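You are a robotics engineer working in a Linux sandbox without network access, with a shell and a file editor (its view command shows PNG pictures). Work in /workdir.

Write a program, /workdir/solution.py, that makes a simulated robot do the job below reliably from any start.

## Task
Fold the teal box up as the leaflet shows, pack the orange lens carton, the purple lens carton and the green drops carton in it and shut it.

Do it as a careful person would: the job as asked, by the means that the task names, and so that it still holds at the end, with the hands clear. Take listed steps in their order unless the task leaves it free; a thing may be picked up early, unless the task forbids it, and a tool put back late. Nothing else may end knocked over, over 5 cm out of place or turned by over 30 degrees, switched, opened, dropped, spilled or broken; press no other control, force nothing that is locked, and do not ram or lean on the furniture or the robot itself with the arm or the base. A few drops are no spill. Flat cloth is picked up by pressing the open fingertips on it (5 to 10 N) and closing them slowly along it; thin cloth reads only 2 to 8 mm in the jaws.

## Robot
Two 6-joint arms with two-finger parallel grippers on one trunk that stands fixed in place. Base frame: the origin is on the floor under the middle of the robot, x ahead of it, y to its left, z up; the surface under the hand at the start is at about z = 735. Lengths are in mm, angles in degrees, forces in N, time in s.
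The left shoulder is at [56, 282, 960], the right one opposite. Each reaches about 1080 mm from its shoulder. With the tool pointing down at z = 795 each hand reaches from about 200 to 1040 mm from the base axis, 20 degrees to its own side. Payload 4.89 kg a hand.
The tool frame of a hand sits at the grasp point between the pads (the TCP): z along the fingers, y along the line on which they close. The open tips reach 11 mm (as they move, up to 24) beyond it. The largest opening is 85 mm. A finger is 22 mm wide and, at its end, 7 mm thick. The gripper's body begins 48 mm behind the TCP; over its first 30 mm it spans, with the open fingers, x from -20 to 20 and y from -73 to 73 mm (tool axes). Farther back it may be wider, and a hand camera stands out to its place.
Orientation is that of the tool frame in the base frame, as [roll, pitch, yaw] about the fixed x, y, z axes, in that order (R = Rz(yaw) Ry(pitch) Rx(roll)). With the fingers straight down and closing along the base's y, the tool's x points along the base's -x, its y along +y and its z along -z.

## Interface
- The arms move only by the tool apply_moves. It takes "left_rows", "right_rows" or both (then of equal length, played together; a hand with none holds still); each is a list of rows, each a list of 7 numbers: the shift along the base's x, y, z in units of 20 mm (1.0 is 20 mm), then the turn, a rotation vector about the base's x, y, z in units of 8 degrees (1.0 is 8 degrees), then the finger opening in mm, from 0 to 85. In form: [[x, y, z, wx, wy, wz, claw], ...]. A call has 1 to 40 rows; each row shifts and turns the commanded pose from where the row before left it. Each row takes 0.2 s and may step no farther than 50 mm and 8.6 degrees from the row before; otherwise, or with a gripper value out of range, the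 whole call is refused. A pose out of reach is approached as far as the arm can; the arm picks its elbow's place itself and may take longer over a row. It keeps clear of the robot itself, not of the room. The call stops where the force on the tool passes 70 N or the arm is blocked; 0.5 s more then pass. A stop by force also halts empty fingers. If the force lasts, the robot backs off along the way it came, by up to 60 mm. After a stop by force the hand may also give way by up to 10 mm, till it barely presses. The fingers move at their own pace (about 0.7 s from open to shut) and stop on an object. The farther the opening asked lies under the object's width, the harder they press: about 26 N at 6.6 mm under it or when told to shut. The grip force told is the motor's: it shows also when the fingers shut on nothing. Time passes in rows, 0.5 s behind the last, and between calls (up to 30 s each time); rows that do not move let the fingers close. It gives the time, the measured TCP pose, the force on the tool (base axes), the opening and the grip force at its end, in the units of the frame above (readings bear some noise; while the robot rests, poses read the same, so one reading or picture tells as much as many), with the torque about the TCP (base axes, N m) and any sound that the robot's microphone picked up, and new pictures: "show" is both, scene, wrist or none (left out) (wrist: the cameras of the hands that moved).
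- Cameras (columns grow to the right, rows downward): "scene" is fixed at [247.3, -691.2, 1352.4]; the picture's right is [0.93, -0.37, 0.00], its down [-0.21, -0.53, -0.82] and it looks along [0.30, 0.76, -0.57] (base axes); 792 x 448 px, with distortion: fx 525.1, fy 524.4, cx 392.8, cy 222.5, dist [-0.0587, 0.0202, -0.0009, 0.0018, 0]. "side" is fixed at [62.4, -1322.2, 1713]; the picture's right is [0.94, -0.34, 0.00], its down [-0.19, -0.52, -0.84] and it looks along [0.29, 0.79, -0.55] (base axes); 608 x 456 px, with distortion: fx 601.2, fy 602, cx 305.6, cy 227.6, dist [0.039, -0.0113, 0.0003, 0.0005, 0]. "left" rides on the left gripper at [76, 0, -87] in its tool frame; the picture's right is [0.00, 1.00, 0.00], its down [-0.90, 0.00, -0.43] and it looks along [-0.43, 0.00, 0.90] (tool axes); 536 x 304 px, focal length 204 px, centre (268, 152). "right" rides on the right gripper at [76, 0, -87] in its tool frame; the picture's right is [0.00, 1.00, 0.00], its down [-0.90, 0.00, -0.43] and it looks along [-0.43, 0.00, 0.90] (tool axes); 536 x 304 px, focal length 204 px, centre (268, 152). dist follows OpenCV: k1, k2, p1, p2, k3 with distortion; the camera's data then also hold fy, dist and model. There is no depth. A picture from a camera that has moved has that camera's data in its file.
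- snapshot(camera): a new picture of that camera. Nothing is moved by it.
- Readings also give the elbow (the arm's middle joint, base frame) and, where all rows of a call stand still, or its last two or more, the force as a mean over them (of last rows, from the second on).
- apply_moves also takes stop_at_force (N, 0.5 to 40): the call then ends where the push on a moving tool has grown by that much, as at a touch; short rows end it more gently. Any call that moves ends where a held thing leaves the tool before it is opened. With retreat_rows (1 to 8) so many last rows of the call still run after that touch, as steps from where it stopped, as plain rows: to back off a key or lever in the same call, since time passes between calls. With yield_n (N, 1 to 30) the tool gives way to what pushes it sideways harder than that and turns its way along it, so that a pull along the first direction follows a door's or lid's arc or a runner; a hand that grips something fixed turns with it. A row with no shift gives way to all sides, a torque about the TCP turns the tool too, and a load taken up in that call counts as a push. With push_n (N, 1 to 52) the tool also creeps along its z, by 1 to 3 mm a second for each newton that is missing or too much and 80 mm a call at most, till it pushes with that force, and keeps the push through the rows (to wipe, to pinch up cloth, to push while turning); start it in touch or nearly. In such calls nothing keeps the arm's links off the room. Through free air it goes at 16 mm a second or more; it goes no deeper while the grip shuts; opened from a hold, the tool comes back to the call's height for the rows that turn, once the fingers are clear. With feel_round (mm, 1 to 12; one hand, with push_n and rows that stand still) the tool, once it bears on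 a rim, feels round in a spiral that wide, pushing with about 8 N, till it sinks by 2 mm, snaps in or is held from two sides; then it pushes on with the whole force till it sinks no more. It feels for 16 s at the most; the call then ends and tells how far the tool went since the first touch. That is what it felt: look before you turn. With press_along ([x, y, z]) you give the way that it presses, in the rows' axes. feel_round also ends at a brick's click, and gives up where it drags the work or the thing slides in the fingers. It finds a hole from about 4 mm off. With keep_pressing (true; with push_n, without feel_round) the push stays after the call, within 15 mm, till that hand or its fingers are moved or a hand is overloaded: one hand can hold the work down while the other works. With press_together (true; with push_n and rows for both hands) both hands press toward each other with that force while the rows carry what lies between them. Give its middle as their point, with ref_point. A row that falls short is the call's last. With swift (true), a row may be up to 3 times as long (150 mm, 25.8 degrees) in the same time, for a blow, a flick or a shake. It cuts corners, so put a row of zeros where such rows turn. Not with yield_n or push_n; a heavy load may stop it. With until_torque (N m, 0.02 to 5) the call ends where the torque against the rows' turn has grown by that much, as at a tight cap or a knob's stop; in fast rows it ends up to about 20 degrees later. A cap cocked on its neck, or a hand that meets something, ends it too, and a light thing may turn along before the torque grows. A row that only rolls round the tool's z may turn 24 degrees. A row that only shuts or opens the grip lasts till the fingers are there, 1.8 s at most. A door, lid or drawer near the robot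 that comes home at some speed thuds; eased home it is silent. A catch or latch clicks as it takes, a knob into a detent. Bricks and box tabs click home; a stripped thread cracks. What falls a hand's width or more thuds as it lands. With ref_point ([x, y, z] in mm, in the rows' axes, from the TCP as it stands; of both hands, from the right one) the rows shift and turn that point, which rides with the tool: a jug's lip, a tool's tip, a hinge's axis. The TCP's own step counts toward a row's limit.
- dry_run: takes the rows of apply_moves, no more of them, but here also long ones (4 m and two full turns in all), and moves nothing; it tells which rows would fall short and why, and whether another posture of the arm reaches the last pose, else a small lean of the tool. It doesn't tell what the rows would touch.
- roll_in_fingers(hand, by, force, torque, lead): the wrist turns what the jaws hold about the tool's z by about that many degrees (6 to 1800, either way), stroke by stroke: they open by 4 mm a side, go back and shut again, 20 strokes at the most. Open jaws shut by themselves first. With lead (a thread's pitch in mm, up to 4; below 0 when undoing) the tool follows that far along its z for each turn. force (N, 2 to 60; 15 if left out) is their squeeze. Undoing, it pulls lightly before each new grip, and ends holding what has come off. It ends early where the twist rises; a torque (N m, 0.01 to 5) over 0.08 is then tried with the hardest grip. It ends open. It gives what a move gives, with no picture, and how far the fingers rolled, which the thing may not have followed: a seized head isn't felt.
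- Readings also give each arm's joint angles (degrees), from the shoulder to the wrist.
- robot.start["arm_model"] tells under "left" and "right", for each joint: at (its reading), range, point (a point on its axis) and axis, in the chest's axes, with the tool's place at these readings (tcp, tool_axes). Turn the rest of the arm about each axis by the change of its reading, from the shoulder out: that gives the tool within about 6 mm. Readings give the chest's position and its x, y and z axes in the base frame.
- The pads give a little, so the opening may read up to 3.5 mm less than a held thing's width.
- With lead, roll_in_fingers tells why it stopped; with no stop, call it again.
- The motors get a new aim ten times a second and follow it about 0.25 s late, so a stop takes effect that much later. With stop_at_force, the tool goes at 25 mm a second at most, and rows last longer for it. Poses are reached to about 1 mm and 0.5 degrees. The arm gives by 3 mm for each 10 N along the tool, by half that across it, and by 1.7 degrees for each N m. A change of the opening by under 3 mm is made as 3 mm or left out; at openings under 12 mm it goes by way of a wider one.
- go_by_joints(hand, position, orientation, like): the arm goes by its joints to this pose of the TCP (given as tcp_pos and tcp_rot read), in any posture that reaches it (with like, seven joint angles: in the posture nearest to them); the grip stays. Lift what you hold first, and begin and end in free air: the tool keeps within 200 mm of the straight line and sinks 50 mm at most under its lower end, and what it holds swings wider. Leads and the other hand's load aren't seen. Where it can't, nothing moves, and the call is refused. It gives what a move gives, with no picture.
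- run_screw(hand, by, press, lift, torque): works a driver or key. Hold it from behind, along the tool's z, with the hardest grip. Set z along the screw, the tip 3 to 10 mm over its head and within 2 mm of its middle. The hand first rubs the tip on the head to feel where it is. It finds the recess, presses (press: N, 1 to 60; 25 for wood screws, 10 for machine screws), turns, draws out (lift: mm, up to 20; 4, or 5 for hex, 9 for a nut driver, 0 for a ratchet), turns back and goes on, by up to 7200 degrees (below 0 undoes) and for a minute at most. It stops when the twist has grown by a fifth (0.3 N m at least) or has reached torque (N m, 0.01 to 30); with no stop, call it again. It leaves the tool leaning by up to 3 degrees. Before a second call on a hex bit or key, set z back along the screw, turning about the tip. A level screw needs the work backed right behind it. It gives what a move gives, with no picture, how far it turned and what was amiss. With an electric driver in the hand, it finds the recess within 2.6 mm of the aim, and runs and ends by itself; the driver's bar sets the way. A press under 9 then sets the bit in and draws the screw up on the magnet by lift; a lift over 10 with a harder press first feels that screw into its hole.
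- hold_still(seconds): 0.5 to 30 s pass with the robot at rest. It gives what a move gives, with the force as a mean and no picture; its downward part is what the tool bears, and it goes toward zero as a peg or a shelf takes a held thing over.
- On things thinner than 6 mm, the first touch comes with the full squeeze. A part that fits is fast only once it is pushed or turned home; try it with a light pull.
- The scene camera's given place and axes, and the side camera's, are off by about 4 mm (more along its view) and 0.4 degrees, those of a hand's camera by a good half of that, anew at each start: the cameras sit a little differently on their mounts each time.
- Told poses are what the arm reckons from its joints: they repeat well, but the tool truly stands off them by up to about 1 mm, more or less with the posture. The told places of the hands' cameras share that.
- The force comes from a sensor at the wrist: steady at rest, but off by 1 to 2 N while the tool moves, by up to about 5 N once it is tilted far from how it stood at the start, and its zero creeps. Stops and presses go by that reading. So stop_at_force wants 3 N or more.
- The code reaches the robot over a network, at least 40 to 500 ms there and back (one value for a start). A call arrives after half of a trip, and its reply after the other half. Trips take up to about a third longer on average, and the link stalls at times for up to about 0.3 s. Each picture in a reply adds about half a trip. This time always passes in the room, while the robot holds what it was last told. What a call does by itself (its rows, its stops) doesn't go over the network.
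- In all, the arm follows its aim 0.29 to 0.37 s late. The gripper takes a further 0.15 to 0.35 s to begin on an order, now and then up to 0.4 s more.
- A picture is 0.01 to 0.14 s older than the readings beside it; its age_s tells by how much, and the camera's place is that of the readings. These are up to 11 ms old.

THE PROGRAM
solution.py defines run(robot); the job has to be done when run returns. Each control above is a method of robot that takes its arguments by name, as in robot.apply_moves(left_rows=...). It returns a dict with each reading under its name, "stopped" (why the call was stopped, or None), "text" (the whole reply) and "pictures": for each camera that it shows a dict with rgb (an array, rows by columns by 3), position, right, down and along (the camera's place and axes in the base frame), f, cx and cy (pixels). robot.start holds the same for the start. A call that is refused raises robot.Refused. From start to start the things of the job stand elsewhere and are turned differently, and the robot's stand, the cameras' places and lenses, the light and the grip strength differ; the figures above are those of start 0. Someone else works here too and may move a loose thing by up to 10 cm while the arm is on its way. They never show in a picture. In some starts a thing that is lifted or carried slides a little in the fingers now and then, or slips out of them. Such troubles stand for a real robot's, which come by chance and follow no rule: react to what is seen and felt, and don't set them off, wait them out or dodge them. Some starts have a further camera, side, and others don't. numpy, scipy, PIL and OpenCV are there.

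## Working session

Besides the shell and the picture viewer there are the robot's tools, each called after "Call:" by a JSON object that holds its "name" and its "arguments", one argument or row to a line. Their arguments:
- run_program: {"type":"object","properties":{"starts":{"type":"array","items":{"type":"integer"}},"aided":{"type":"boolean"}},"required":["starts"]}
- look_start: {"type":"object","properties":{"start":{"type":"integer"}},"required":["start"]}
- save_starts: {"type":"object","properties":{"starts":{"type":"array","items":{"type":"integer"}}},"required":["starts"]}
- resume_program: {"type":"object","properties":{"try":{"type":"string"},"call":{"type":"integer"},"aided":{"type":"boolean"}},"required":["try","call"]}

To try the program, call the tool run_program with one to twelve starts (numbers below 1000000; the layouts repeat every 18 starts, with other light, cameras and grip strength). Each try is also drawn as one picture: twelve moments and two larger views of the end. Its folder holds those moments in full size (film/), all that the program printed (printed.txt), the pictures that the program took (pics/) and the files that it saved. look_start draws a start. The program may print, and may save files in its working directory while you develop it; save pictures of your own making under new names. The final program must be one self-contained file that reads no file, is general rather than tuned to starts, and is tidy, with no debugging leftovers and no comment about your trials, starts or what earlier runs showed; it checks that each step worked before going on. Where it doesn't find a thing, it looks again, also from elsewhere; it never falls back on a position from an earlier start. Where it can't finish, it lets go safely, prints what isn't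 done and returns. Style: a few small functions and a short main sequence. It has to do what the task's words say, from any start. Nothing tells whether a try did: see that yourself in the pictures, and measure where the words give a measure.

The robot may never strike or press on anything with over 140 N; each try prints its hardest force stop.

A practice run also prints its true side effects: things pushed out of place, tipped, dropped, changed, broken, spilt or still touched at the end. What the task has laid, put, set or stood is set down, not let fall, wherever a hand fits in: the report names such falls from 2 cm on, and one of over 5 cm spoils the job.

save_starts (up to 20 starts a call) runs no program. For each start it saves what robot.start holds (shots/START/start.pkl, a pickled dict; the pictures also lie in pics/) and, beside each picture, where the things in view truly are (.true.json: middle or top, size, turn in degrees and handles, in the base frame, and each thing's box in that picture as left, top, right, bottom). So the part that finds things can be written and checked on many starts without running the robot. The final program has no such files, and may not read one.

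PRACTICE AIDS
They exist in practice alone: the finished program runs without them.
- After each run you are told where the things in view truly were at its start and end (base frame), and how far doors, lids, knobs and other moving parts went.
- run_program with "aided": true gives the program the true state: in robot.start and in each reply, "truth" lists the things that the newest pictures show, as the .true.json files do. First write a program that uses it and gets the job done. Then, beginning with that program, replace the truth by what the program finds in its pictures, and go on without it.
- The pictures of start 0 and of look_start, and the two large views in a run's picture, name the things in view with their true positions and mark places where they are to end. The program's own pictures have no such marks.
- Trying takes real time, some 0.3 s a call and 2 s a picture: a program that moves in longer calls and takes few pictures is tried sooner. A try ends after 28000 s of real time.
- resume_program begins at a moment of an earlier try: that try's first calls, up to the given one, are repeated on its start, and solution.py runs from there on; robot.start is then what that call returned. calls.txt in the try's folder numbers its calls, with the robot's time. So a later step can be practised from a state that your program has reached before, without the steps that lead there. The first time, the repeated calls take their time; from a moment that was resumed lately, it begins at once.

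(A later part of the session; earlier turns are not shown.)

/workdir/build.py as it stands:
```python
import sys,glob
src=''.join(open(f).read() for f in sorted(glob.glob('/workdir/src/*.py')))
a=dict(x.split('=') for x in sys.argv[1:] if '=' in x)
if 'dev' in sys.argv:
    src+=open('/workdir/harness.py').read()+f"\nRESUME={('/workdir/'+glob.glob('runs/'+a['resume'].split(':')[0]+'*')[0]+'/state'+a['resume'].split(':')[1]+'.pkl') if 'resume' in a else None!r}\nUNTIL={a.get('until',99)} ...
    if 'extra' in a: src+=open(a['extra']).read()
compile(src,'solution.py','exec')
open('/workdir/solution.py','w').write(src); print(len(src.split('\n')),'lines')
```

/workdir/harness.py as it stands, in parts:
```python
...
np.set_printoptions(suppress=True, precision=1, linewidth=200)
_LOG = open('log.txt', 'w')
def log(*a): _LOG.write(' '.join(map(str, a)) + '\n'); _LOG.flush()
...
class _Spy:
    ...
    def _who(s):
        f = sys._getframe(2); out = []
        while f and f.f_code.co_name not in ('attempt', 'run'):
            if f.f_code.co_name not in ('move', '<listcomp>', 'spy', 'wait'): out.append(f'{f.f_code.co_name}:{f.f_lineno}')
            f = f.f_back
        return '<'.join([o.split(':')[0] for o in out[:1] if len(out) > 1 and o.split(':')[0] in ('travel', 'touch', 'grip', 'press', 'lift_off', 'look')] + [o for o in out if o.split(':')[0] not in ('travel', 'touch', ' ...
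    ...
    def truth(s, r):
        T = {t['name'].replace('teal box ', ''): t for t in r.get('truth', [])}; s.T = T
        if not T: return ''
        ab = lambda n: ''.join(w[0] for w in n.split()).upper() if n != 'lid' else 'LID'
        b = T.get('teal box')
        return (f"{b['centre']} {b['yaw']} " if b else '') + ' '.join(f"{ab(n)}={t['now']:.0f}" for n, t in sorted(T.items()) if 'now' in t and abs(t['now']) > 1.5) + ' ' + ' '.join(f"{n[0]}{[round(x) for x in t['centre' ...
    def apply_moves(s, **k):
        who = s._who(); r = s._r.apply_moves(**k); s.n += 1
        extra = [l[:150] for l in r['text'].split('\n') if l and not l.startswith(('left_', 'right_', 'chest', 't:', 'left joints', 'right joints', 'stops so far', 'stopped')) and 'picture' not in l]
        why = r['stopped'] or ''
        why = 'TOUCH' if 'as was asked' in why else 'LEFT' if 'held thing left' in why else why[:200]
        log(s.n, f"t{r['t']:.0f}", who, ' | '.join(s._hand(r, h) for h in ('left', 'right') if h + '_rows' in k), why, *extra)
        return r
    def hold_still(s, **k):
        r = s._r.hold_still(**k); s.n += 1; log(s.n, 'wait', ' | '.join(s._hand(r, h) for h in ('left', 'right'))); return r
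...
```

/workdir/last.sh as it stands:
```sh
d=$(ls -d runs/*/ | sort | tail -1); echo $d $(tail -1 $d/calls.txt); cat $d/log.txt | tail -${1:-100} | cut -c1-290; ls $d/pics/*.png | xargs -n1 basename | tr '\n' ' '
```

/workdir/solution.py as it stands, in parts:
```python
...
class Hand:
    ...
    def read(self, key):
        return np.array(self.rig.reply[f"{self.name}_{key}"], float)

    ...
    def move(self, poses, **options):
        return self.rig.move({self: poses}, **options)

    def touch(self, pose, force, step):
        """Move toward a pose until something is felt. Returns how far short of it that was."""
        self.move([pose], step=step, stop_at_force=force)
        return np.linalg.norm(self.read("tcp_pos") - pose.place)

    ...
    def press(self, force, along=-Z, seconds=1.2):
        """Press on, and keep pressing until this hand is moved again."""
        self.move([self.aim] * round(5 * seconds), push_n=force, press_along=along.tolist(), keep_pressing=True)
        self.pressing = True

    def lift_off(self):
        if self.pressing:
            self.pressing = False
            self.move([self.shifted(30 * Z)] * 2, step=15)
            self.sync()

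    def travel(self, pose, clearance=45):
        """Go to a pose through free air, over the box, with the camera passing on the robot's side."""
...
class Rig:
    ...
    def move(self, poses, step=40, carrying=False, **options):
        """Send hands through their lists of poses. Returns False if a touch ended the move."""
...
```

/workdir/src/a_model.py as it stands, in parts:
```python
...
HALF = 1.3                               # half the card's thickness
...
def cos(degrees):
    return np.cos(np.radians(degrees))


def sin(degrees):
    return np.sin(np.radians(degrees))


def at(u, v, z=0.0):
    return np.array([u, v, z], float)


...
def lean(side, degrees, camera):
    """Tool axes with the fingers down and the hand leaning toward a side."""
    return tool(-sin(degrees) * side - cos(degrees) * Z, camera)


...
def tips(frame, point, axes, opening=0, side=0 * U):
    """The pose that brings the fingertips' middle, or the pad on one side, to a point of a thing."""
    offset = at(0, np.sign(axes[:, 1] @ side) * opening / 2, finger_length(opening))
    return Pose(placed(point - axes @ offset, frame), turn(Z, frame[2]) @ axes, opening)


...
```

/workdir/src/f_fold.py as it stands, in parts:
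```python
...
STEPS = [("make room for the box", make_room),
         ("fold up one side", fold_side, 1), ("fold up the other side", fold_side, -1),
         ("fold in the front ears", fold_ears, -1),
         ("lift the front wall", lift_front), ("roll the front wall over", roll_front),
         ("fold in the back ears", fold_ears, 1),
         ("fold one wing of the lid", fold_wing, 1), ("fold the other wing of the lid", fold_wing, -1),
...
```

```bash
cd /workdir; sed -n 1,135p dev3.py; for r in 025 026 027 028; do echo == $r; cat runs/${r}_start*/log.txt | cut -c1-230 | tail -32; done
```

```text
from dev2 import *
def tipz(A,h,off):
    p,Q=A.meas(h); return (p+Q@(np.array(off,float)+[0,0,reach(A.g[h])]))[2]-735
def edge_lift(A,h,hinge,out,L,cam,N=9,top=56,g=50,al=5,da=3.5,shrink=0):
    "friction lift with the inner pad face of the outer finger; returns pose maker"
    out=np.array(out,float);hinge=np.array([hinge[0],hinge[1],0.])
    R=lean(out,al,cam); sg=np.sign(R[:,1]@out)
    def P(r,z,g=g,Q=R,x=0,d=0*U): return A.pose(hinge+d+r*out+z*Z,Q,g,(x,sg*g/2,0))
    for k in range(3):
        go(A,h,[P(L+8,max(90,A.tip(h)[2])),P(L+8,5)])
        go(A,h,P(L+8,-5),stop_at_force=3,step=1)
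        z=tipz(A,h,(0,sg*g/2,0)); f0=A.F(h)
        r=L-3
        go(A,h,P(r,z-.3),step=4)
        for i in range(4):
            f=(A.F(h)-f0)@out
            if f>N-2: break
            r-=min(3,(N-f)/2.3); go(A,h,P(r,z-.3),step=4)
        d=da*50/L
        an=list(np.arange(d,min(top,21),d));an+=list(np.linspace(an[-1],top,int((top-an[-1])/1.7/d)+2)[1:])
        rr=lambda a:r-shrink*min(1,a/15)+(0 if L>60 else 3*np.clip((a-35)/30,0,1))
        go(A,h,[P(rr(a)*cs(a)[0],z+rr(a)*cs(a)[1]) for a in an],tag=f'lift z{z:.1f} r{r:.1f} f{f:.1f}')
        if np.linalg.norm((A.F(h)-f0))>2.5: break
        log('RETRY')
    return P,R
def side(A,s,t=0,top=133):
    hold(A,'left',(-30*s,0),lean(V,40,-U),40)
    P,R=edge_lift(A,'right',(76.5*s,-15),s*U,52.5,-V,top=84,N=10,shrink=1.5)
    Q=rot(U,20)@lean(s*U,0,-V)
    c=lambda r,z:P(r,z,50,R,11,-11*V)
    q=lambda r,z:P(r,z,14,Q,-11,11*V)
    go(A,'right',[c(-1,44),c(-6,41)],step=4,tag='past')
    go(A,'right',[q(-6,41)]*4+arc(q,105,top,40,da=5),step=8,tag='over')
    wait(A,t);A.look()
    go(A,'right',arc(q,top,110,42)+[q(15,50),q(15,110)],step=20)
    go(A,'right',A.pose([0,-130,130],lean(V,0,-V),50))
    release(A,'left',80)
    A.look()
def ear(A,h,s,e,phi=150,t=5,sig=84):
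    "s: side sign, e: -1 front, +1 back"
    R=lean(V,0,e*V); g=70; sg=np.sign(R[:,1]@(s*U))
    hu=76.5+33/np.tan(np.radians(sig)); z=30
    def P(a,r=36,z=z,clear=0):
        c,sn=cs(a); d=np.array([-s*sn,e*c,0]); n=np.array([s*c,e*sn,0])
        sup=11*abs(sn)+(9.5*c if c>0 else 0)+1.3+clear
        return A.pose(np.array([s*hu,e*79.3,z])+r*d+sup*n,R,g,(0,-sg*g/2,0))
    go(A,h,[P(0,clear=14,z=100),P(0,clear=14)],tag='ear')
    go(A,h,[P(a) for a in range(0,131,10)],step=10,tag='swing',show='scene');A.ang()
    w=2.6+46*np.tan(np.radians(180-phi))
    Q=lambda g,z=z:A.pose([s*(hu+1.3-w/2),e*(79.3-35),z],R,g)
    go(A,h,[Q(g)],step=8)
    go(A,h,[Q(w)]*5,tag=f'pinch {w:.1f}',show='scene');A.ang()
    wait(A,t)
    go(A,h,[Q(w+12)]*3+[Q(w+12,100)],show='scene');A.ang()
def ear(A,h,s,e,phi=148,t=5,r=44,z=24):
    "s: side sign, e: -1 front, +1 back"
    def P(a,g,z=z,du=0):
        c,sn=cs(a); d=np.array([-s*sn,e*c,0])
        return A.pose(np.array([s*(76.5+du),e*79.3,z])+r*d,frame(-Z,s*d),g)
    go(A,h,[P(0,36,110,4),P(0,36,z,4)],tag='ear')
    go(A,h,[P(0,0,z,2)]*2+[P(0,0)]*3,tag='grip')
    go(A,h,[P(a,0) for a in np.linspace(0,phi,22)],tag='swing')
    wait(A,t)
    go(A,h,[P(a,0) for a in np.linspace(phi,90,9)])
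    go(A,h,[P(90,20)]*3+[P(90,20,110)])
def front(A,h,dbg='scene'):
    P,R=edge_lift(A,h,(0,-82),-V,110.3,-U,N=9,top=70,shrink=2.5)
    def T(pv,pz,lam,g):
        R=lean(-V,lam,-U); return A.pose([0,pv,pz],R,g,(0,np.sign(R[:,1]@V)*g/2,0))
    go(A,h,[P(70,95),P(110,80),P(130,80)],step=20)
    go(A,h,[T(-215,80,20,49),T(-215,22,20,49)])
    go(A,h,[T(-82-110*cs(a)[0]-10,max(22,110*cs(a)[1]-17),20,49) for a in range(20,91,7)],step=12,tag='raise',show=dbg);A.ang()
    def roll(psi):
        c,s=cs(psi); return T(-82+6.5*psi/90+38*s-10*c,54.8+38*c+2*s,20,49)
    for lo,hi in((10,50),(60,90)):
        go(A,h,[roll(p) for p in range(lo,hi+1,10)],step=5,tag='roll',show=dbg);A.ang()
    def down(phi):
        c,s=cs(phi); pv=-75.5+38*c+1.3*s; lam=max(0,20*(1-phi/60))
        return T(pv,54.8-38*s+1.3*c,lam,(pv+83.8)/cs(lam)[0])
    for lo,hi in((5,30),(35,60),(65,85)):
        go(A,h,[down(p) for p in range(lo,hi+1,5)],step=3,tag='down',show=dbg);A.ang()
    go(A,h,[A.pose([0,-78.7,15],lean(V,0,-U),0)]*6,tag='pinch',show=dbg);A.ang()
def overfold(A,h,hinge,out,L,away,top,t=6,r=None):
    "lift a flat flap and press it over; the hand leans toward `away` for the second half"
    out=np.array(out,float); cam=V if abs(out[0])>.5 else -U
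    if abs(out[0])>.5: cam=away
    P,R=edge_lift(A,h,hinge,out,L,cam,top=84,N=10,shrink=1.5)
    r=r or L-11
    if abs(out[0])>.5: Q=rot(np.cross(Z,away),20)@lean(out,0,cam); x,d=-11,-11*away
    else: Q=lean(out,15,cam); x,d=0,0*U
    c=lambda r,z:P(r,z,50,R)
    q=lambda r,z:P(r,z,14,Q,x,d)
    go(A,h,[c(-1,r+3),c(-6,r+.5)],step=4,tag='past')
    go(A,h,[q(-6,r+.5)]*4+arc(q,105,top,r,da=5),step=8,tag='over')
    wait(A,t);A.look()
    go(A,h,arc(q,top,110,r+2)+[q(12,r+10),q(12,110)],step=20)
def raise_lid(A,h,s=1):
    def W(b,g,back=0):
        Q=rot(U,b); R=Q@lean(V,50,-V)
        return A.pose(np.array([72.3*s,81,1.3])+Q@np.array([0,140,20.])-R[:,2]*back,R,g)
    go(A,h,[W(0,36,110),W(0,36)])
    go(A,h,[W(0,0)]*5,tag='grip')
    go(A,h,[W(b,0) for b in np.linspace(3,88,20)],tag='raise')
    wait(A,5)
    go(A,h,[W(b,0) for b in np.linspace(88,40,7)],tag='back')
    go(A,h,[W(40,30)]*3+[W(40,30,90)])
def shut(A,hf,hb,dbg='scene'):
    RF=lean(-V,50,-U)
    go(A,hf,[A.pose([0,-77,110],RF,0),A.pose([0,-77,64],RF,0)])
    go(A,hf,[A.rel(hf,[0,0,-2])]*8,push_n=25,keep_pressing=True,press_along=[0,0,-1],tag='hold')
    def C(b,c,lam,r=130,g=0):
        psi=b+c; d=np.array([0,*cs(psi)]); n=np.array([0,cs(psi)[1],-cs(psi)[0]])
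        R=lean(V,lam,-U); sg=-np.sign(R[:,1]@V)
        return A.pose(np.array([0,81,1.3])+53.5*np.array([0,*cs(b)])+r*d+(1.3+2*abs(R[:,1]@n))*n,R,g,(0,sg*(g/2+2),0))
    go(A,hb,[A.pose([0,320,240],lean(V,30,-U),0),A.pose([0,320,65],lean(V,60,-U),0),C(22,0,60)])
    go(A,hb,[C(b,0,60) for b in range(24,91,6)],step=20,tag='up')
    go(A,hb,[C(90,62*t,60-33*t,130-50*t) for t in np.linspace(0,1,16)],step=20,tag='over',show=dbg);A.ang()
    go(A,hb,[C(90,62,27,80,g) for g in np.linspace(13,85,12)]+[C(90,62,27,80,85)]*2,tag='open',show=dbg);A.ang()
    go(A,hf,[A.pose([0,-85,62],RF,0),A.pose([0,-125,75],RF,0),A.pose([0,-125,100],RF,0)],step=15,show=dbg);A.ang();A.sync(hf)
    L=lambda a:C(90,90-a,27,74/cs(a)[0],85)
    go(A,hb,[L(a) for a in (26,24,22,21)],show=dbg);A.ang()
    def Pf(a,th,r=30,clear=0):
        d=np.array([0,-cs(th-a)[0],-cs(th-a)[1]]); n=np.array([0,d[2],-d[1]])
        return A.pose(np.array([0,81-153.5*cs(a)[0],54.8+153.5*cs(a)[1]])+r*d+(1.3+clear+4*abs(RF[:,1]@n))*n,RF,0)
    go(A,hf,[Pf(21,59,30,10)]+[Pf(21,t) for t in np.linspace(55,85,7)],step=10,show=dbg);A.ang();A.look('side')
    go(A,hf,[Pf(21,t) for t in np.linspace(90,120,7)],step=10,show=dbg);A.ang();A.look('side')
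    an=np.linspace(20,11,7)
    A.go(**{hb:[L(a) for a in an],hf:[Pf(a,99+a,30-(21-a)) for a in an]},show=dbg,tag='in');A.ang();A.look('side')
    go(A,hf,A.rel(hf,[0,-40,15]),step=8,show=dbg);A.ang();A.look('side')
    go(A,hb,[L(a) for a in np.linspace(10,-1,8)],show=dbg,tag='home');A.ang();A.look('side')
== 025
45  l [  1.3 109.9   5.4] F[-0.9  0.2 21.1] g0.0 e2.1 | r [-32.3 -79.5  24. ] F[-0.1  0.9  0.4] g0.0 e0.4 
46  l [  1.3 109.9   5.4] F[-0.8  0.6 20.6] g0.0 e2.1 | r [-32.3 -79.7 109.8] F[-0.3  0.  -0.5] g20.1 e0.6 
     ([473.0, 70.0, 737.0], 1.0, 0) LBE=-36 LFE=-38 LS=82 RBE=-25 RFE=85 RS=90
47  l [ -0.  109.8  48.5] F[ 0.4 -0.4 -0.8] g0.0 e8.5 | r [-31.5 -78.7 110. ] F[ 0.   0.5 -0.3] g20.1 e1.2 
48  l [ 0.1 49.6 10.2] F[ 1.1 -0.7 -0.3] g0.0 e0.4 | r [-31.8 -79.  110.1] F[-0.1 -0.2 -0.3] g20.1 e0.8 
49 hold l [ 0.  49.7  6.2] F[-4.7 -2.8 34.3] g0.0 e1.1 | r [-31.9 -78.9 110.3] F[-0.2 -0.2  0.3] g20.1 e0.8 
50  l [ 0.1 49.8  6.2] F[-5.6 -4.2 35.7] g0.0 e1.1 | r [  -0.1 -176.     8.1] F[0.  0.8 0.2] g50.0 e0.8 
51  l [ 0.1 49.8  6.2] F[-4.5 -3.  34.8] g0.0 e1.1 | r [   0.4 -176.1    3.2] F[-0.5  0.   0.5] g50.0 e0.0 STOP stopped in row 7 (right hand): the force on the tool changed by as much as was asked; the commanded pose now lies on t
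52  l [ 0.2 49.9  6.2] F[-4.1 -3.  34. ] g0.0 e1.1 | r [   0.5 -166.8    3.4] F[ 0.2 -7.8  0. ] g51.2 e2.2 
54 lift z0.5 r107.3 f7.8 l [ 0.8 50.8  6.3] F[-3.2 -1.1 34.7] g0.0 e1.6 | r [ -0.1 -65.5 107.3] F[-0.3  0.7  0.4] g50.0 e0.8 
     ([473.0, 71.0, 736.0], 1.0, 0) FW=4 IW=-2 LBE=-36 LFE=-36 LS=82 RBE=-25 RFE=85 RS=90 WT=2
55  l [ 0.9 50.8  6.3] F[-3.   0.1 34.8] g0.0 e1.6 | r [  -0.3 -186.6   92.6] F[0.  0.7 0.1] g50.0 e0.7 
56  l [ 0.9 50.8  6.3] F[-3.3 -1.1 34.8] g0.0 e1.6 | r [  -0.  -237.2   17.5] F[-0.9  1.   1.5] g50.0 e1.2 
     ([473.0, 71.0, 736.0], 1.0, 0) FW=4 IW=-2 LBE=-36 LFE=-36 LS=82 RBE=-25 RFE=85 RS=90 WT=2
57 raise l [ 1.1 50.8  6.3] F[-2.6 -1.9 34.7] g0.0 e1.7 | r [   0.4 -114.4   85.4] F[-0.8  0.7  0.9] g50.0 e1.1 
     ([473.0, 71.0, 736.0], 1.0, 0) FW=4 IW=-2 LBE=-36 LFE=-36 LS=82 RBE=-25 RFE=85 RS=90 WT=2
58 roll l [ 1.1 50.8  6.3] F[-2.7 -1.3 34.7] g0.0 e1.7 | r [ -0.  -78.4  72.7] F[-0.5  0.9  1.4] g50.0 e0.6 
     ([473.0, 71.0, 736.0], 1.0, 0) FW=4 IW=-2 LBE=-36 LFE=-36 LS=82 RBE=-25 RFE=85 RS=90 WT=2
59 roll l [ 1.2 50.8  6.3] F[-2.5 -1.1 34.1] g0.0 e1.8 | r [ -0.4 -59.7  48.7] F[-0.8  1.5  0.6] g50.0 e1.1 
     ([473.0, 71.0, 736.0], 1.0, 0) FW=4 IW=-2 LBE=-36 LFE=-36 LS=82 RBE=-25 RFE=85 RS=90 WT=2
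60 down l [ 1.2 50.8  6.3] F[-2.1 -1.6 34.2] g0.0 e1.8 | r [ -0.2 -61.8  34.3] F[-0.3  1.2  0.6] g44.0 e1.5 
     ([473.0, 71.0, 736.0], 1.0, 0) FW=4 IW=-2 LBE=-36 LFE=-36 LS=82 RBE=-25 RFE=85 RS=90 WT=2
61 down l [ 1.3 50.8  6.3] F[-2.3 -1.1 34.6] g0.0 e1.8 | r [ -0.2 -68.5  22.8] F[0.3 0.2 0.2] g28.1 e1.2 
     ([473.0, 71.0, 736.0], 1.0, 0) FW=4 IW=-2 LBE=-36 LFE=-36 LS=82 RBE=-25 RFE=85 RS=90 WT=2
62 down l [ 1.3 50.8  6.3] F[-1.9 -1.6 34.1] g0.0 e1.8 | r [  0.1 -76.4  17.5] F[0.5 0.7 0.4] g12.8 e1.1 
     ([473.0, 71.0, 736.0], 1.0, 0) FW=4 IW=-2 LBE=-36 LFE=-36 LS=82 RBE=-25 RFE=85 RS=90 WT=2
63 pinch l [ 1.3 50.8  6.3] F[-2.2 -1.3 34.3] g0.0 e1.8 | r [ -0.  -78.5  15.5] F[-0.2  0.7  0.7] g0.0 e0.6 
     ([473.0, 71.0, 736.0], 1.0, 0) FW=4 IW=-2 LBE=-36 LFE=-36 LS=82 RBE=-25 RFE=85 RS=90 WT=2
64 LOOK  ([473.0, 71.0, 736.0], 1.0, 0) BW=0 FW=4 IW=-2 LBE=-36 LFE=-36 LS=82 LID=-0 RBE=-25 RFE=85 RS=90 WT=2
65  l [ 1.4 50.5  6.3] F[-1.3 -0.3 34.3] g0.0 e1.8 | r [  0.3 -78.6  96.4] F[0.3 0.6 0.2] g29.9 e0.9 
66 LOOK  ([473.0, 71.0, 736.0], 1.0, 0) BW=0 FW=4 IW=-2 LBE=-36 LFE=-36 LS=82 LID=-0 RBE=-25 RFE=85 RS=90 WT=2
67 LOOK  ([473.0, 71.0, 736.0], 1.0, 0) BW=0 FW=4 IW=-2 LBE=-36 LFE=-36 LS=82 LID=-0 RBE=-25 RFE=85 RS=90 WT=2
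== 026
59  l [ 1.7 50.6  6.4] F[-1.8 -0.8 33.2] g0.0 e1.9 | r [  -0.2 -166.     2.4] F[-1.5 -7.5  2.9] g51.2 e2.7 
60 lift z0.8 r106.1 f8.4 l [ 1.8 50.8  6.4] F[-1.7  0.  33.9] g0.0 e2.1 | r [  -0.2 -165.9    9.6] F[ 1.4 -2.1  0.5] g50.3 e0.0 STOP stopped in row 3 (right hand): the held thing left the tool; the commanded pose is now the measur
61 lift z0.8 r106.1 f8.4 again l [ 2.  51.   6.4] F[-1.5 -0.1 33.5] g0.0 e2.4 | r [ -0.2 -92.3 100.1] F[-0.7 -1.1  0.6] g50.0 e0.4 
RETRY
62  l [ 2.1 50.9  6.5] F[ 0.1 -3.5 35.6] g0.0 e2.4 | r [   0.4 -174.6    7.3] F[-0.3  0.5  1. ] g50.0 e0.8 
63  l [ 2.1 51.   6.4] F[ 1.4 -0.4 33.3] g0.0 e2.4 | r [   0.1 -173.8    3.4] F[0.4 0.7 1.6] g50.0 e0.0 STOP stopped in row 7 (right hand): the force on the tool changed by as much as was asked; the commanded pose now lies on the 
64  l [ 2.1 51.   6.4] F[ 1.6 -0.6 33. ] g0.0 e2.4 | r [   0.1 -165.8    2.6] F[-0.8 -1.5  2.3] g50.3 e1.5 
65  l [ 2.1 51.   6.4] F[ 1.3 -0.1 33.3] g0.0 e2.4 | r [   0.  -164.9    2.5] F[ 0.2 -9.2  1.9] g51.2 e3.4 
66 lift z1.1 r104.3 f9.9 l [ 2.1 51.1  6.4] F[ 1.1  0.1 32.9] g0.0 e2.4 | r [   0.2 -164.5   10.5] F[ 0.7 -2.5  1.1] g50.3 e0.0 STOP stopped in row 3 (right hand): the held thing left the tool; the commanded pose is now the measur
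67 lift z1.1 r104.3 f9.9 again l [ 1.9 51.2  6. ] F[ 1.   0.2 33.2] g0.0 e2.5 | r [ -0.2 -91.7  98.8] F[-0.6 -1.1  0.2] g50.0 e0.3 
RETRY
68  l [ 1.9 51.2  6. ] F[ 0.9  0.9 33.5] g0.0 e2.5 | r [  -0.5 -186.3   81.6] F[0.3 1.1 0.8] g50.0 e1.0 
69  l [ 1.9 51.2  6. ] F[ 0.8 -0.7 33.2] g0.0 e2.5 | r [  -0.  -237.6   12.7] F[-0.1  0.9  0.5] g50.0 e1.2 
70 raise l [ 2.  51.2  6. ] F[ 1.5 -1.1 33.1] g0.0 e2.6 | r [   0.1 -114.8   84.4] F[-0.8 -0.1  0.2] g49.6 e0.4 
     ([473.0, 71.0, 736.0], 1.0, 0) FW=82 IW=5 LBE=-10 LFE=89 LS=86 RBE=-1 RFE=88 RS=83 WT=12
71 roll l [ 2.  51.2  6. ] F[ 1.3 -0.5 33.5] g0.0 e2.6 | r [  0.5 -78.6  73.3] F[-0.6 -1.   3.5] g50.3 e0.9 
     ([473.0, 71.0, 736.0], 1.0, 0) FW=91 IW=13 LBE=-10 LFE=93 LS=86 RBE=-1 RFE=93 RS=83 WT=34
72 roll l [ 2.  51.2  6. ] F[ 0.9 -0.5 33. ] g0.0 e2.6 | r [ -0.1 -60.   50. ] F[-1.  -0.3  4.7] g51.2 e1.3 
     ([473.0, 71.0, 736.0], 1.0, 0) FW=91 IW=15 LBE=-10 LFE=97 LS=86 RBE=-1 RFE=98 RS=86 WT=72
73 down l [ 2.  51.2  6. ] F[ 2.  -1.1 32.6] g0.0 e2.6 | r [ -0.1 -61.2  34.7] F[-0.1  0.6  5. ] g43.5 e1.9 
     ([473.0, 71.0, 736.0], 1.0, 0) FW=91 IW=30 LBE=-10 LFE=94 LS=89 RBE=-1 RFE=94 RS=89 WT=90
74 down l [ 2.  51.2  6.1] F[ 1.  -0.1 33.7] g0.0 e2.6 | r [ -0.4 -69.8  25. ] F[0.8 3.5 0.5] g28.4 e0.0 STOP stopped in row 6 (right hand): the held thing left the tool; the commanded pose is now the measured one
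75 down again l [ 2.  51.2  6. ] F[ 1.7 -0.8 33.3] g0.0 e2.6 | r [  0.1 -69.7  23.5] F[-0.3  1.7  3.2] g28.4 e0.9 
     ([473.0, 71.0, 736.0], 1.0, 0) FW=89 IW=53 LBE=-10 LFE=90 LS=90 RBE=-1 RFE=90 RS=90 WT=96
76 down l [ 2.  50.9  6.1] F[ 1.7 -2.1 32.7] g0.0 e2.4 | r [  0.1 -73.6  20.3] F[-1.6 11.8  7.7] g19.2 e4.6 
     ([474.0, 71.0, 736.0], 1.0, 0) FW=89 IW=77 LBE=-10 LFE=90 LS=90 RBE=-1 RFE=90 RS=90 WT=87
77 pinch l [ 2.  50.7  6.1] F[ 2.7 -3.  32.7] g0.0 e2.3 | r [  0.3 -74.8  20.4] F[-4.6 10.7 14.7] g17.2 e6.5 
     ([474.0, 71.0, 736.0], 1.0, 0) FW=89 IW=87 LBE=-10 LFE=90 LS=90 RBE=-1 RFE=90 RS=90 WT=80
78 LOOK  ([474.0, 71.0, 736.0], 1.0, 0) BW=0 FW=89 IW=87 LBE=-10 LFE=90 LS=90 LID=-0 RBE=-1 RFE=90 RS=90 WT=80
79  l [ 2.  50.7  6.1] F[ 1.1 -1.4 33.4] g0.0 e2.3 | r [  0.5 -79.7  95. ] F[ 0.3 -0.   0. ] g29.9 e1.2 
80 LOOK  ([474.0, 71.0, 736.0], 1.0, 0) BW=0 FW=51 IW=52 LBE=-10 LFE=88 LS=86 LID=-1 RBE=-1 RFE=85 RS=84 WT=54
81 LOOK  ([474.0, 71.0, 736.0], 1.0, 0) BW=0 FW=51 IW=52 LBE=-10 LFE=88 LS=86 LID=-1 RBE=-1 RFE=85 RS=84 WT=54
== 027
4  l [ 0.5 49.7  6.3] F[ 1.1 -2.4 32.9] g0.0 e0.3 | r [  0.  -74.5   5.8] F[0.1 7.4 0.1] g18.0 e1.7 
     ([473.0, 71.0, 736.0], 1.0, 0) FW=89 IW=94 LBE=-10 LFE=90 LS=89 RBE=-1 RFE=90 RS=89 WT=76
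5  l [ 0.5 49.6  6.3] F[ 1.  -2.3 33.3] g0.0 e0.4 | r [  0.2 -76.3   6.2] F[0.1 6.1 0.3] g14.8 e1.4 
     ([473.0, 71.0, 736.0], 1.0, 0) FW=89 IW=102 LBE=-10 LFE=90 LS=89 RBE=-1 RFE=90 RS=89 WT=71
6 pinch l [ 0.5 49.5  6.3] F[ 0.6 -2.7 32.7] g0.0 e0.5 | r [  0.1 -79.1   6.3] F[0.2 4.7 0.2] g9.2 e1.5 
     ([473.0, 71.0, 736.0], 1.0, 0) FW=90 IW=109 LBE=-10 LFE=90 LS=89 RBE=-1 RFE=90 RS=89 WT=71
t: 218.2
left_tcp_pos: [471.9, 137.5, 757.8]
left_tcp_rot: [-134.2, 0.4, -178.4]
left_wrist_force: [0.7, -2.7, 32.7]
left_mean force: [1.3, -2.33, 32.74]
left_still pressing with: 35
left_moment: [-0.21, 0.16, -0.1]
left_opening: 0.0
left_grasp_force: 28.2
left_joint angles: [-3.6, 33.2, 0.0, 137.1, 168.5, 44.2, -2.9]
left_elbow: [293.0, 428.0, 1316.0]
right_tcp_pos: [474.8, -8.0, 765.3]
right_tcp_rot: [-179.9, -0.2, -178.8]
right_wrist_force: [0.1, 4.7, 0.2]
right_mean force: [0.22, 4.37, 0.47]
right_moment: [-0.06, -0.01, 0.01]
right_opening: 9.2
right_grasp_force: 13.4
right_joint angles: [31.5, 32.8, 0.0, 109.4, 142.0, 90.0, 30.3]
right_elbow: [252.9, -294.1, 1317.0]
right joints allow a turn about the tool's z of: [140.0, -200.0]
chest position: [-0.4, -0.2, 960.2]
chest axes: [[1.0, 0.0, 0.0005], [0.0, 1.0, 0.0001], [-0.0005, -0.0001, 1.0]]
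7  l [ 0.5 49.5  6.3] F[-0.7 -2.3 36.3] g0.0 e0.5 | r [ -0.  -79.9  87.4] F[ 0.4  0.6 -0.1] g24.5 e1.3 
8 LOOK  ([473.0, 71.0, 736.0], 1.0, 0) BW=0 FW=90 IW=103 LBE=-10 LFE=90 LS=89 LID=-0 RBE=-1 RFE=90 RS=89 WT=76
9 LOOK  ([473.0, 71.0, 736.0], 1.0, 0) BW=0 FW=90 IW=103 LBE=-10 LFE=90 LS=89 LID=-0 RBE=-1 RFE=90 RS=89 WT=76
== 028
1  l [ -1.4  49.3 104.5] F[ 0.9 -0.7 -1.3] g0.0 e11.7 | r [  0.2 -79.4  86.8] F[0.2 0.6 0. ] g24.5 e0.7 
2  l [ -0.2 260.1 150.1] F[ 1.1 -0.9 -0.5] g0.0 e0.2 | r [  0.6 -79.8  86.5] F[ 0.5  0.6 -0.2] g24.5 e1.1 
3  l [ -0.2 260.2 150.3] F[ 1.2 -0.9 -0.6] g0.0 e0.4 | r [  0.8 -79.8 109.2] F[ 0.2 -0.5  0. ] g85.2 e1.2 
4  l [ -0.2 260.2 150.2] F[ 0.4  0.1 -0.2] g0.0 e0.3 | r [ 40.2 -69.9  62.3] F[ 0.6 -0.3  0.5] g85.2 e0.3 
5  l [ -0.2 260.2 150.3] F[ 0.   0.6 -0.7] g0.0 e0.4 | r [ -0.2 -79.4  61.9] F[ 0.9 -0.5  0.4] g0.0 e0.6 
6  l [ -0.3 260.2 150.3] F[ 0.   0.3 -0.6] g0.0 e0.4 | r [  0.  -78.5  56.9] F[-0.6 -1.4  5.6] g0.0 e5.1  heard: click, click
     ([473.0, 71.0, 736.0], 1.0, 0) FW=90 IW=98 LFE=90 LS=89 RFE=90 RS=89 WT=81
7  l [ -0.4 260.3 150.3] F[ 0.   0.5 -0.5] g0.0 e0.5 | r [ -0.1 -77.8  56.7] F[-2.1 -1.  11.9] g0.0 e5.4 
     ([473.0, 71.0, 736.0], 1.0, 0) FW=90 IW=98 LFE=91 LS=89 RFE=91 RS=89 WT=81
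8  l [ -0.6 260.3 150.5] F[-0.2  0.9 -0.7] g0.0 e0.7 | r [ -0.  -77.5  55.5] F[-5.9 -0.7 24.9] g0.0 e6.6 
     ([473.0, 71.0, 736.0], 1.0, 0) FW=90 IW=88 LFE=90 LS=89 RFE=90 RS=89 WT=91
9  l [ -0.2 260.3 150.2] F[0.5 0.6 0.3] g0.0 e0.4 | r [ -0.5 -79.1  84.9] F[ 0.2 -0.5 -0.3] g0.0 e17.1 
10  l [ -0.1 260.3 150.2] F[ 0.2 -0.4 -0.1] g0.0 e0.4 | r [ 40.3 -69.9  71.9] F[0.1 0.2 0.4] g85.2 e0.4 
     ([473.0, 71.0, 736.0], 1.0, 0) FW=90 IW=88 LFE=90 LS=89 RFE=90 RS=89 WT=91
```

```bash
cd /workdir; python3 - <<'E'
s=open('harness.py').read()
s=s.replace("who = s._who(); r = s._r.apply_moves(**k); s.n += 1","who = s._who(); watch = who.split('<')[0].split(':')[0] in WATCH or (who.split('<')[0] in ('touch', 'press') and who.split('<')[-1].split(':')[0] in WATCH)\n        if watch: k['show'] = 'both'\n        r = s._r.apply_moves(**k); s.n += 1")
s=s.replace("why, *extra)\n        return r","why, *extra)\n        if watch: log('          >', s.truth(r))\n        return r")
s=s.replace("_LOG = open(","WATCH = ()\n_LOG = open(")
open('harness.py','w').write(s)
E
cat > /tmp/x1.py <<'E'
WATCH = ('roll_front',)
def roll_front(rig):
    def pad(v, z, degrees=20, opening=49, side=V):
        return rig.tips(at(0, v, z), lean(-V, degrees, rig.near), opening, side)

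    def tuck(angle):
        v, degrees = -75.5 + 38 * cos(angle) + HALF * sin(angle), 20 - angle / 3
        return pad(v, 54.8 - 38 * sin(angle) + HALF * cos(angle), degrees, (v + 83.8) / cos(degrees))
    hand = rig.front
    hand.travel(pad(-215, 22))
    hand.move([pad(-92 - 110 * cos(a), max(22, 110 * sin(a) - 17)) for a in range(20, 91, 7)], step=12)
    hand.move([pad(-82 + a / 14 + 38 * sin(a) - 10 * cos(a), 54.8 + 38 * cos(a) + 2 * sin(a)) for a in range(10, 41, 10)], step=5)
    hand.move([pad(-82 + a / 14 + 38 * sin(a) - 10 * cos(a), 54.8 + 38 * cos(a) + 2 * sin(a)) for a in range(50, 81, 10)], step=5)
    hand.move([tuck(0)] * 4 + [tuck(a) for a in range(5, 21, 5)], step=4)
    hand.move([tuck(a) for a in range(25, 41, 5)], step=4)
    hand.move([tuck(a) for a in range(45, 61, 5)], step=4)
    hand.move([pad(-83.3, z, 0, 28, -V) for z in (20, 5, 7)], step=3)
    hand.move([pad(-83.3, 7.5, 0, opening, -V) for opening in (22, 17, 13) for _ in range(3)])
    hand.move([pad(-83.3, 20, 0, 13, -V)], step=5)
    hand.move([pad(-78.7, 20, 0, 0)] * 6)
    hand.move([pad(-78.7, 16, 0, 0)], step=1)
    hand.move([pad(-78.7, 12, 0, 0)], step=1)
    hand.move([pad(-78.7, 8, 0, 0)], step=1)
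    hand.move([pad(-78.7, 8, 0, 24)] * 3 + [pad(-78.7, 70, 0, 24)], step=20)
STEPS[5] = ("roll", roll_front)
E
python3 build.py dev resume=037_start2:248 until=6 extra=/tmp/x1.py
```

```text
1112 lines
```

Call:
{"name": "resume_program", "arguments": {
  "try": "037_start2",
  "call": 248,
  "aided": true
}}

```text
start 2: the program ran to its end; ended at 658 s after 17 calls; force stops 0; side effects: parcel is still touched; parcel inner is still touched; picture: runs/038_start2/film.png
truly, at the start (base frame, mm): teal box middle [452.0, 145.0, 736.0], turned 1.0 degrees; orange lens carton middle [559.0, -322.0, 744.0], turned 42.0 degrees; teal box inside top [452.0, 146.0, 738.0], turned 1.0 degrees; purple lens carton middle [389.0, -286.0, 744.0], turned -69.0 degrees; green drops carton middle [567.0, -116.0, 744.0], turned -111.0 degrees; teal box right side middle [556.0, 146.0, 736.0], turned to -0.0 degrees (shut 90.0, open 0.0); teal box right back ear middle [554.0, 253.0, 736.0], turned to 0.0 degrees (shut 90.0, open 0.0); teal box back wall middle [451.0, 253.0, 736.0], turned to -0.0 degrees (shut 90.0, open 0.0); teal box right front ear middle [557.0, 38.0, 736.0], turned to -0.0 degrees (shut 90.0, open 0.0); teal box right lid wing middle [543.0, 360.0, 736.0], turned to 0.0 degrees (shut 90.0, open 0.0); box leaflet middle [813.0, 43.0, 868.0], turned -85.0 degrees; teal box front wall middle [454.0, 36.0, 736.0], turned to -0.0 degrees (shut 90.0, open 0.0); teal box lid middle [450.0, 356.0, 736.0], turned to 0.0 degrees (shut 90.0, open 0.0); teal box wall top middle [454.0, 6.0, 736.0], turned to -0.0 degrees (shut 90.0, open 0.0); teal box left side middle [349.0, 144.0, 736.0], turned to -0.0 degrees (shut 90.0, open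 0.0); teal box left back ear middle [348.0, 251.0, 736.0], turned to 0.0 degrees (shut 90.0, open 0.0)
truly, at the end (base frame, mm): teal box middle [469.0, -21.0, 736.0], turned -1.0 degrees; orange lens carton middle [545.0, -391.0, 744.0], turned 90.0 degrees; teal box inside top [469.0, -19.0, 738.0], turned -1.0 degrees; purple lens carton middle [401.0, -396.0, 744.0], turned 90.0 degrees; green drops carton middle [735.0, -270.0, 744.0], turned -90.0 degrees; teal box inner wall middle [468.0, -111.0, 796.0], turned to 72.2 degrees (shut 90.0, open 0.0); teal box back wall middle [470.0, 87.0, 737.0], turned to 0.8 degrees (shut 90.0, open 0.0); teal box wall top middle [468.0, -135.0, 782.0], turned to 32.6 degrees (shut 90.0, open 0.0); teal box front wall middle [468.0, -119.0, 758.0], turned to 53.1 degrees (shut 90.0, open 0.0); teal box right front ear middle [518.0, -101.0, 765.0], turned to 88.2 degrees (shut 90.0, open 0.0); teal box left front ear middle [418.0, -100.0, 766.0], turned to 88.2 degrees (shut 90.0, open 0.0); teal box left back ear middle [389.0, 87.0, 763.0], turned to -2.7 degrees (shut 90.0, open 0.0); teal box right back ear middle [552.0, 85.0, 762.0], turned to -7.8 degrees (shut 90.0, open 0.0); teal box right side middle [548.0, -22.0, 763.0], turned to 85.2 degrees (shut 90.0, open 0.0); teal box left side middle [389.0, -20.0, 763.0], turned to 83.7 degrees (shut 90.0, open 0.0); teal box lid middle [471.0, 190.0, 737.0], turned to -0.9 degrees (shut 90.0, open 0.0)
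truly, parts that move: teal box right side turns from 90 (shut) to 0 (open) degrees: -0 at the start, -0 to 90.4 on the way, 85.2 at the end; teal box right back ear turns from 90 (shut) to 0 (open) degrees: 0 at the start, -8.1 to 0 on the way, -7.8 at the end; teal box back wall turns from 90 (shut) to 0 (open) degrees: -0 at the start, -0.1 to 0.9 on the way, 0.8 at the end; teal box right front ear turns from 90 (shut) to 0 (open) degrees: -0 at the start, -8.1 to 150.8 on the way, 88.2 at the end; teal box right lid wing turns from 90 (shut) to 0 (open) degrees: 0 at the start, 0 to 0.7 on the way, 0.6 at the end; teal box front wall turns from 90 (shut) to 0 (open) degrees: -0 at the start, -0.1 to 91 on the way, 53.1 at the end; teal box lid turns from 90 (shut) to 0 (open) degrees: 0 at the start, -0.9 to 0.2 on the way, -0.9 at the end; teal box wall top turns from 90 (shut) to 0 (open) degrees: -0 at the start, -0 to 64.8 on the way, 32.6 at the end
```

```bash
cd /workdir; bash last.sh | cut -c1-200
```

```text
runs/038_start2/ 265 658.3 s apply_moves
===== 5 roll state 248
249 t625 travel<roll_front:1096 r[  -0.5 -238.4   13.8] F[-0.5  1.6  1.4] g49.1 e0.7 
250 t630 roll_front:1097 r[   0.7 -115.2   84.3] F[-1.3  0.2  1.9] g49.1 e0.8 
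          > [469.0, -19.0, 736.0] 0.0 FW=82 IW=6 LBE=-2 LFE=88 LS=84 RBE=-8 RFE=88 RS=85 WT=14 o[545, -391, 744]90 p[401, -396, 744]90 g[735, -270, 744]-90
251 t633 roll_front:1098 r[ -0.1 -85.6  77.2] F[-0.8 -0.7  4.5] g50.0 e0.3 
          > [469.0, -19.0, 736.0] 0.0 FW=91 IW=12 LBE=-2 LFE=92 LS=84 RBE=-8 RFE=92 RS=85 WT=25 o[545, -391, 744]90 p[401, -396, 744]90 g[735, -270, 744]-90
252 t635 roll_front:1099 r[ -0.3 -63.2  55.5] F[-0.4 -0.9  4.1] g50.3 e0.6 
          > [469.0, -19.0, 736.0] 0.0 FW=91 IW=12 LBE=-2 LFE=99 LS=84 RBE=-8 RFE=98 RS=85 WT=65 o[545, -391, 744]90 p[401, -396, 744]90 g[735, -270, 744]-90
253 t638 roll_front:1100 r[ -0.3 -62.3  41.5] F[-3.3 -2.8 11.8] g47.9/5 e3.5 
          > [469.0, -19.0, 736.0] 0.0 FW=91 IW=54 LBE=-2 LFE=96 LS=85 RBE=-8 RFE=96 RS=85 WT=55 o[545, -391, 744]90 p[401, -396, 744]90 g[735, -270, 744]-90
254 t639 roll_front:1101 r[ -0.  -65.5  33.1] F[ 0.  -4.9 12.4] g41.1/5 e3.7 
          > [469.0, -19.0, 736.0] 0.0 FW=91 IW=77 LBE=-2 LFE=93 LS=86 RBE=-8 RFE=93 RS=86 WT=56 o[545, -391, 744]90 p[401, -396, 744]90 g[735, -270, 744]-90
255 t641 roll_front:1102 r[  0.1 -71.9  25.3] F[-1.6  2.5  2.4] g28.4 e3.4 LEFT
          > [469.0, -19.0, 736.0] 0.0 FW=88 IW=95 LBE=-2 LFE=89 LS=86 RBE=-8 RFE=89 RS=86 WT=55 o[545, -391, 744]90 p[401, -396, 744]90 g[735, -270, 744]-90
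256 t642 roll_front:1102 r[  0.9 -70.5  23.7] F[-1.6 -0.7  4.8] g28.7 e1.7 
          > [469.0, -19.0, 736.0] 0.0 FW=89 IW=94 LBE=-2 LFE=91 LS=86 RBE=-8 RFE=91 RS=86 WT=55 o[545, -391, 744]90 p[401, -396, 744]90 g[735, -270, 744]-90
257 t644 roll_front:1103 r[  0.5 -70.3   7.4] F[ 1.4 -0.6  3.6] g28.7 e1.2 
          > [469.0, -19.0, 736.0] 0.0 FW=89 IW=98 LBE=-2 LFE=90 LS=87 RBE=-8 RFE=90 RS=87 WT=58 o[545, -391, 744]90 p[401, -396, 744]90 g[735, -270, 744]-90
258 t647 roll_front:1104 r[ -0.3 -77.8   6.6] F[-2.7 -0.6  1.1] g13.6 e1.3 
          > [469.0, -19.0, 736.0] 0.0 FW=90 IW=115 LBE=-2 LFE=90 LS=88 RBE=-8 RFE=90 RS=88 WT=59 o[545, -391, 744]90 p[401, -396, 744]90 g[735, -270, 744]-90
259 t649 roll_front:1105 r[  0.5 -77.6  17.2] F[ 0.8 -0.2 -1. ] g13.6 e2.9 LEFT
          > [469.0, -19.0, 736.0] 0.0 FW=90 IW=118 LBE=-2 LFE=90 LS=88 RBE=-8 RFE=90 RS=88 WT=55 o[545, -391, 744]90 p[401, -396, 744]90 g[735, -270, 744]-90
260 t650 roll_front:1105 r[  0.4 -77.6  18.2] F[ 2.4 -3.  -3.9] g13.6/3 e2.0 
          > [469.0, -19.0, 737.0] 0.0 FW=90 IW=118 LBE=-2 LFE=90 LS=88 RBE=-8 RFE=90 RS=88 WT=54 o[545, -391, 744]90 p[401, -396, 744]90 g[735, -270, 744]-90
261 t652 roll_front:1106 r[  0.1 -79.8  18.3] F[ 0.3 -3.   1. ] g9.2/30 e1.7 
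          > [469.0, -19.0, 736.0] 0.0 FW=90 IW=121 LBE=-2 LFE=90 LS=88 RBE=-8 RFE=90 RS=88 WT=58 o[545, -391, 744]90 p[401, -396, 744]90 g[735, -270, 744]-90
262 t653 roll_front:1107 r[  0.2 -79.8  18.3] F[-2.  -2.6  7.1] g9.2/30 e2.8 
          > [469.0, -19.0, 736.0] 0.0 FW=90 IW=121 LBE=-2 LFE=90 LS=88 RBE=-8 RFE=90 RS=88 WT=59 o[545, -391, 744]90 p[401, -396, 744]90 g[735, -270, 744]-90
263 t655 roll_front:1108 r[  0.2 -79.8  18.3] F[-4.3 -4.3 17.2] g9.2/30 e6.6 
          > [469.0, -19.0, 736.0] 0.0 FW=90 IW=120 LBE=-2 LFE=90 LS=88 RBE=-8 RFE=90 RS=88 WT=59 o[545, -391, 744]90 p[401, -396, 744]90 g[735, -270, 744]-90
264 t656 roll_front:1109 r[  0.3 -79.7  18.2] F[-7.7 -6.1 31.3] g9.2/30 e10.5 
          > [469.0, -19.0, 736.0] 0.0 FW=90 IW=120 LBE=-2 LFE=90 LS=88 RBE=-8 RFE=90 RS=88 WT=60 o[545, -391, 744]90 p[401, -396, 744]90 g[735, -270, 744]-90
265 t658 roll_front:1110 r[  0.5 -90.9  70. ] F[0.1 0.6 0.7] g24.0 e0.5 
          > [469.0, -21.0, 736.0] -1.0 FW=53 IW=72 LBE=-3 LFE=88 LS=84 RBE=-8 RFE=88 RS=85 WT=33 o[545, -391, 744]90 p[401, -396, 744]90 g[735, -270, 744]-90
===== end 265
294_right.png 296_right.png 296_scene.png 297_right.png 297_scene.png 298_right.png 298_scene.png 299_right.png 299_scene.png 300_right.png 300_scene.png 301_right.png 301_scene.png 302_right.png 302_
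```

```bash
cd /workdir; cat > /tmp/x1.py <<'E'
WATCH = ('roll_front',)
def roll_front(rig):
    def pad(v, z, degrees=20, opening=49, side=V):
        return rig.tips(at(0, v, z) + 20 * rig.near, lean(-V, degrees, rig.near), opening, side)

    def tuck(angle):
        v, degrees = -75.5 + 38 * cos(angle) + HALF * sin(angle), 20 - angle / 3
        return pad(v, 54.8 - 38 * sin(angle) + HALF * cos(angle), degrees, (v + 83.8) / cos(degrees))
    hand, presser = rig.front, rig.back
    hand.travel(pad(-215, 22))
    hand.move([pad(-92 - 110 * cos(a), max(22, 110 * sin(a) - 17)) for a in range(20, 91, 7)], step=12)
    hand.move([pad(-82 + a / 14 + 38 * sin(a) - 10 * cos(a), 54.8 + 38 * cos(a) + 2 * sin(a)) for a in range(10, 81, 10)], step=5)
    hand.move([tuck(0)] * 4 + [tuck(a) for a in range(5, 61, 5)], step=4)
    hand.move([pad(-83.3, z, 0, 28, -V) for z in (20, 5, 7)], step=3)
    hand.move([pad(-83.3, 7.5, 0, opening, -V) for opening in (22, 17, 10) for _ in range(4)])
    axes, top = lean(cos(25) * V - sin(25) * rig.near, 50, rig.near), at(0, -77, 56) - 50 * rig.near
    presser.lift_off()
    presser.move([rig.tips(top + at(0, 100, 25), axes), rig.tips(top + 20 * Z, axes)], step=20)
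    presser.touch(rig.tips(top - 6 * Z, axes), 5, 10)
    presser.press(25)
    hand.move([pad(-78.7, 8, 0, 24)] * 3 + [pad(-78.7, 70, 0, 24)], step=20)
    presser.lift_off()
    presser.move([rig.tips(top + at(0, 100, 45), axes)])
STEPS[5] = ("roll", roll_front)
E
python3 build.py dev resume=037_start2:248 until=6 extra=/tmp/x1.py
```

```text
1111 lines
```

Call:
{"name": "resume_program", "arguments": {
  "try": "037_start2",
  "call": 248,
  "aided": true
}}

```text
start 2: the program ran to its end; ended at 658 s after 14 calls; force stops 0; side effects: none; picture: runs/039_start2/film.png
truly, at the start (base frame, mm): teal box middle [452.0, 145.0, 736.0], turned 1.0 degrees; orange lens carton middle [559.0, -322.0, 744.0], turned 42.0 degrees; teal box inside top [452.0, 146.0, 738.0], turned 1.0 degrees; purple lens carton middle [389.0, -286.0, 744.0], turned -69.0 degrees; green drops carton middle [567.0, -116.0, 744.0], turned -111.0 degrees; teal box right side middle [556.0, 146.0, 736.0], turned to -0.0 degrees (shut 90.0, open 0.0); teal box right back ear middle [554.0, 253.0, 736.0], turned to 0.0 degrees (shut 90.0, open 0.0); teal box back wall middle [451.0, 253.0, 736.0], turned to -0.0 degrees (shut 90.0, open 0.0); teal box right front ear middle [557.0, 38.0, 736.0], turned to -0.0 degrees (shut 90.0, open 0.0); teal box right lid wing middle [543.0, 360.0, 736.0], turned to 0.0 degrees (shut 90.0, open 0.0); box leaflet middle [813.0, 43.0, 868.0], turned -85.0 degrees; teal box front wall middle [454.0, 36.0, 736.0], turned to -0.0 degrees (shut 90.0, open 0.0); teal box lid middle [450.0, 356.0, 736.0], turned to 0.0 degrees (shut 90.0, open 0.0); teal box wall top middle [454.0, 6.0, 736.0], turned to -0.0 degrees (shut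 90.0, open 0.0); teal box left side middle [349.0, 144.0, 736.0], turned to -0.0 degrees (shut 90.0, open 0.0); teal box left back ear middle [348.0, 251.0, 736.0], turned to 0.0 degrees (shut 90.0, open 0.0)
truly, at the end (base frame, mm): teal box middle [462.0, -23.0, 737.0], turned 5.0 degrees; orange lens carton middle [545.0, -391.0, 744.0], turned 90.0 degrees; teal box inside top [462.0, -21.0, 738.0], turned 5.0 degrees; purple lens carton middle [401.0, -396.0, 744.0], turned 90.0 degrees; green drops carton middle [735.0, -270.0, 744.0], turned -90.0 degrees; teal box wall top middle [469.0, -101.0, 790.0], turned to 80.0 degrees (shut 90.0, open 0.0); teal box inner wall middle [468.0, -97.0, 764.0], turned to 99.1 degrees (shut 90.0, open 0.0); teal box front wall middle [469.0, -105.0, 763.0], turned to 89.6 degrees (shut 90.0, open 0.0); teal box left front ear middle [421.0, -105.0, 764.0], turned to 89.6 degrees (shut 90.0, open 0.0); teal box right side middle [539.0, -17.0, 763.0], turned to 88.8 degrees (shut 90.0, open 0.0); teal box right back ear middle [534.0, 91.0, 763.0], turned to -7.9 degrees (shut 90.0, open 0.0); teal box left side middle [385.0, -29.0, 763.0], turned to 88.8 degrees (shut 90.0, open 0.0); teal box back wall middle [453.0, 85.0, 737.0], turned to -0.0 degrees (shut 90.0, open 0.0); teal box left back ear middle [376.0, 78.0, 763.0], turned to -2.1 degrees (shut 90.0, open 0.0); teal box right lid wing middle [537.0, 199.0, 737.0], turned to 0.6 degrees (shut 90.0, open 0.0); teal box lid middle [445.0, 188.0, 736.0], turned to 0.0 degrees (shut 90.0, open 0.0)
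truly, parts that move: teal box right side turns from 90 (shut) to 0 (open) degrees: -0 at the start, -0 to 88.8 on the way, 88.8 at the end; teal box right back ear turns from 90 (shut) to 0 (open) degrees: 0 at the start, -7.9 to 0 on the way, -7.9 at the end; teal box back wall turns from 90 (shut) to 0 (open) degrees: -0 at the start, -0.9 to 0.4 on the way, -0 at the end; teal box right front ear turns from 90 (shut) to 0 (open) degrees: -0 at the start, -0 to 98.6 on the way, 89.6 at the end; teal box right lid wing turns from 90 (shut) to 0 (open) degrees: 0 at the start, 0 to 0.6 on the way, 0.6 at the end; teal box front wall turns from 90 (shut) to 0 (open) degrees: -0 at the start, -0 to 91 on the way, 89.6 at the end; teal box lid turns from 90 (shut) to 0 (open) degrees: 0 at the start, -0.5 to 0 on the way, 0 at the end; teal box wall top turns from 90 (shut) to 0 (open) degrees: -0 at the start, -0 to 80.1 on the way, 80 at the end
```

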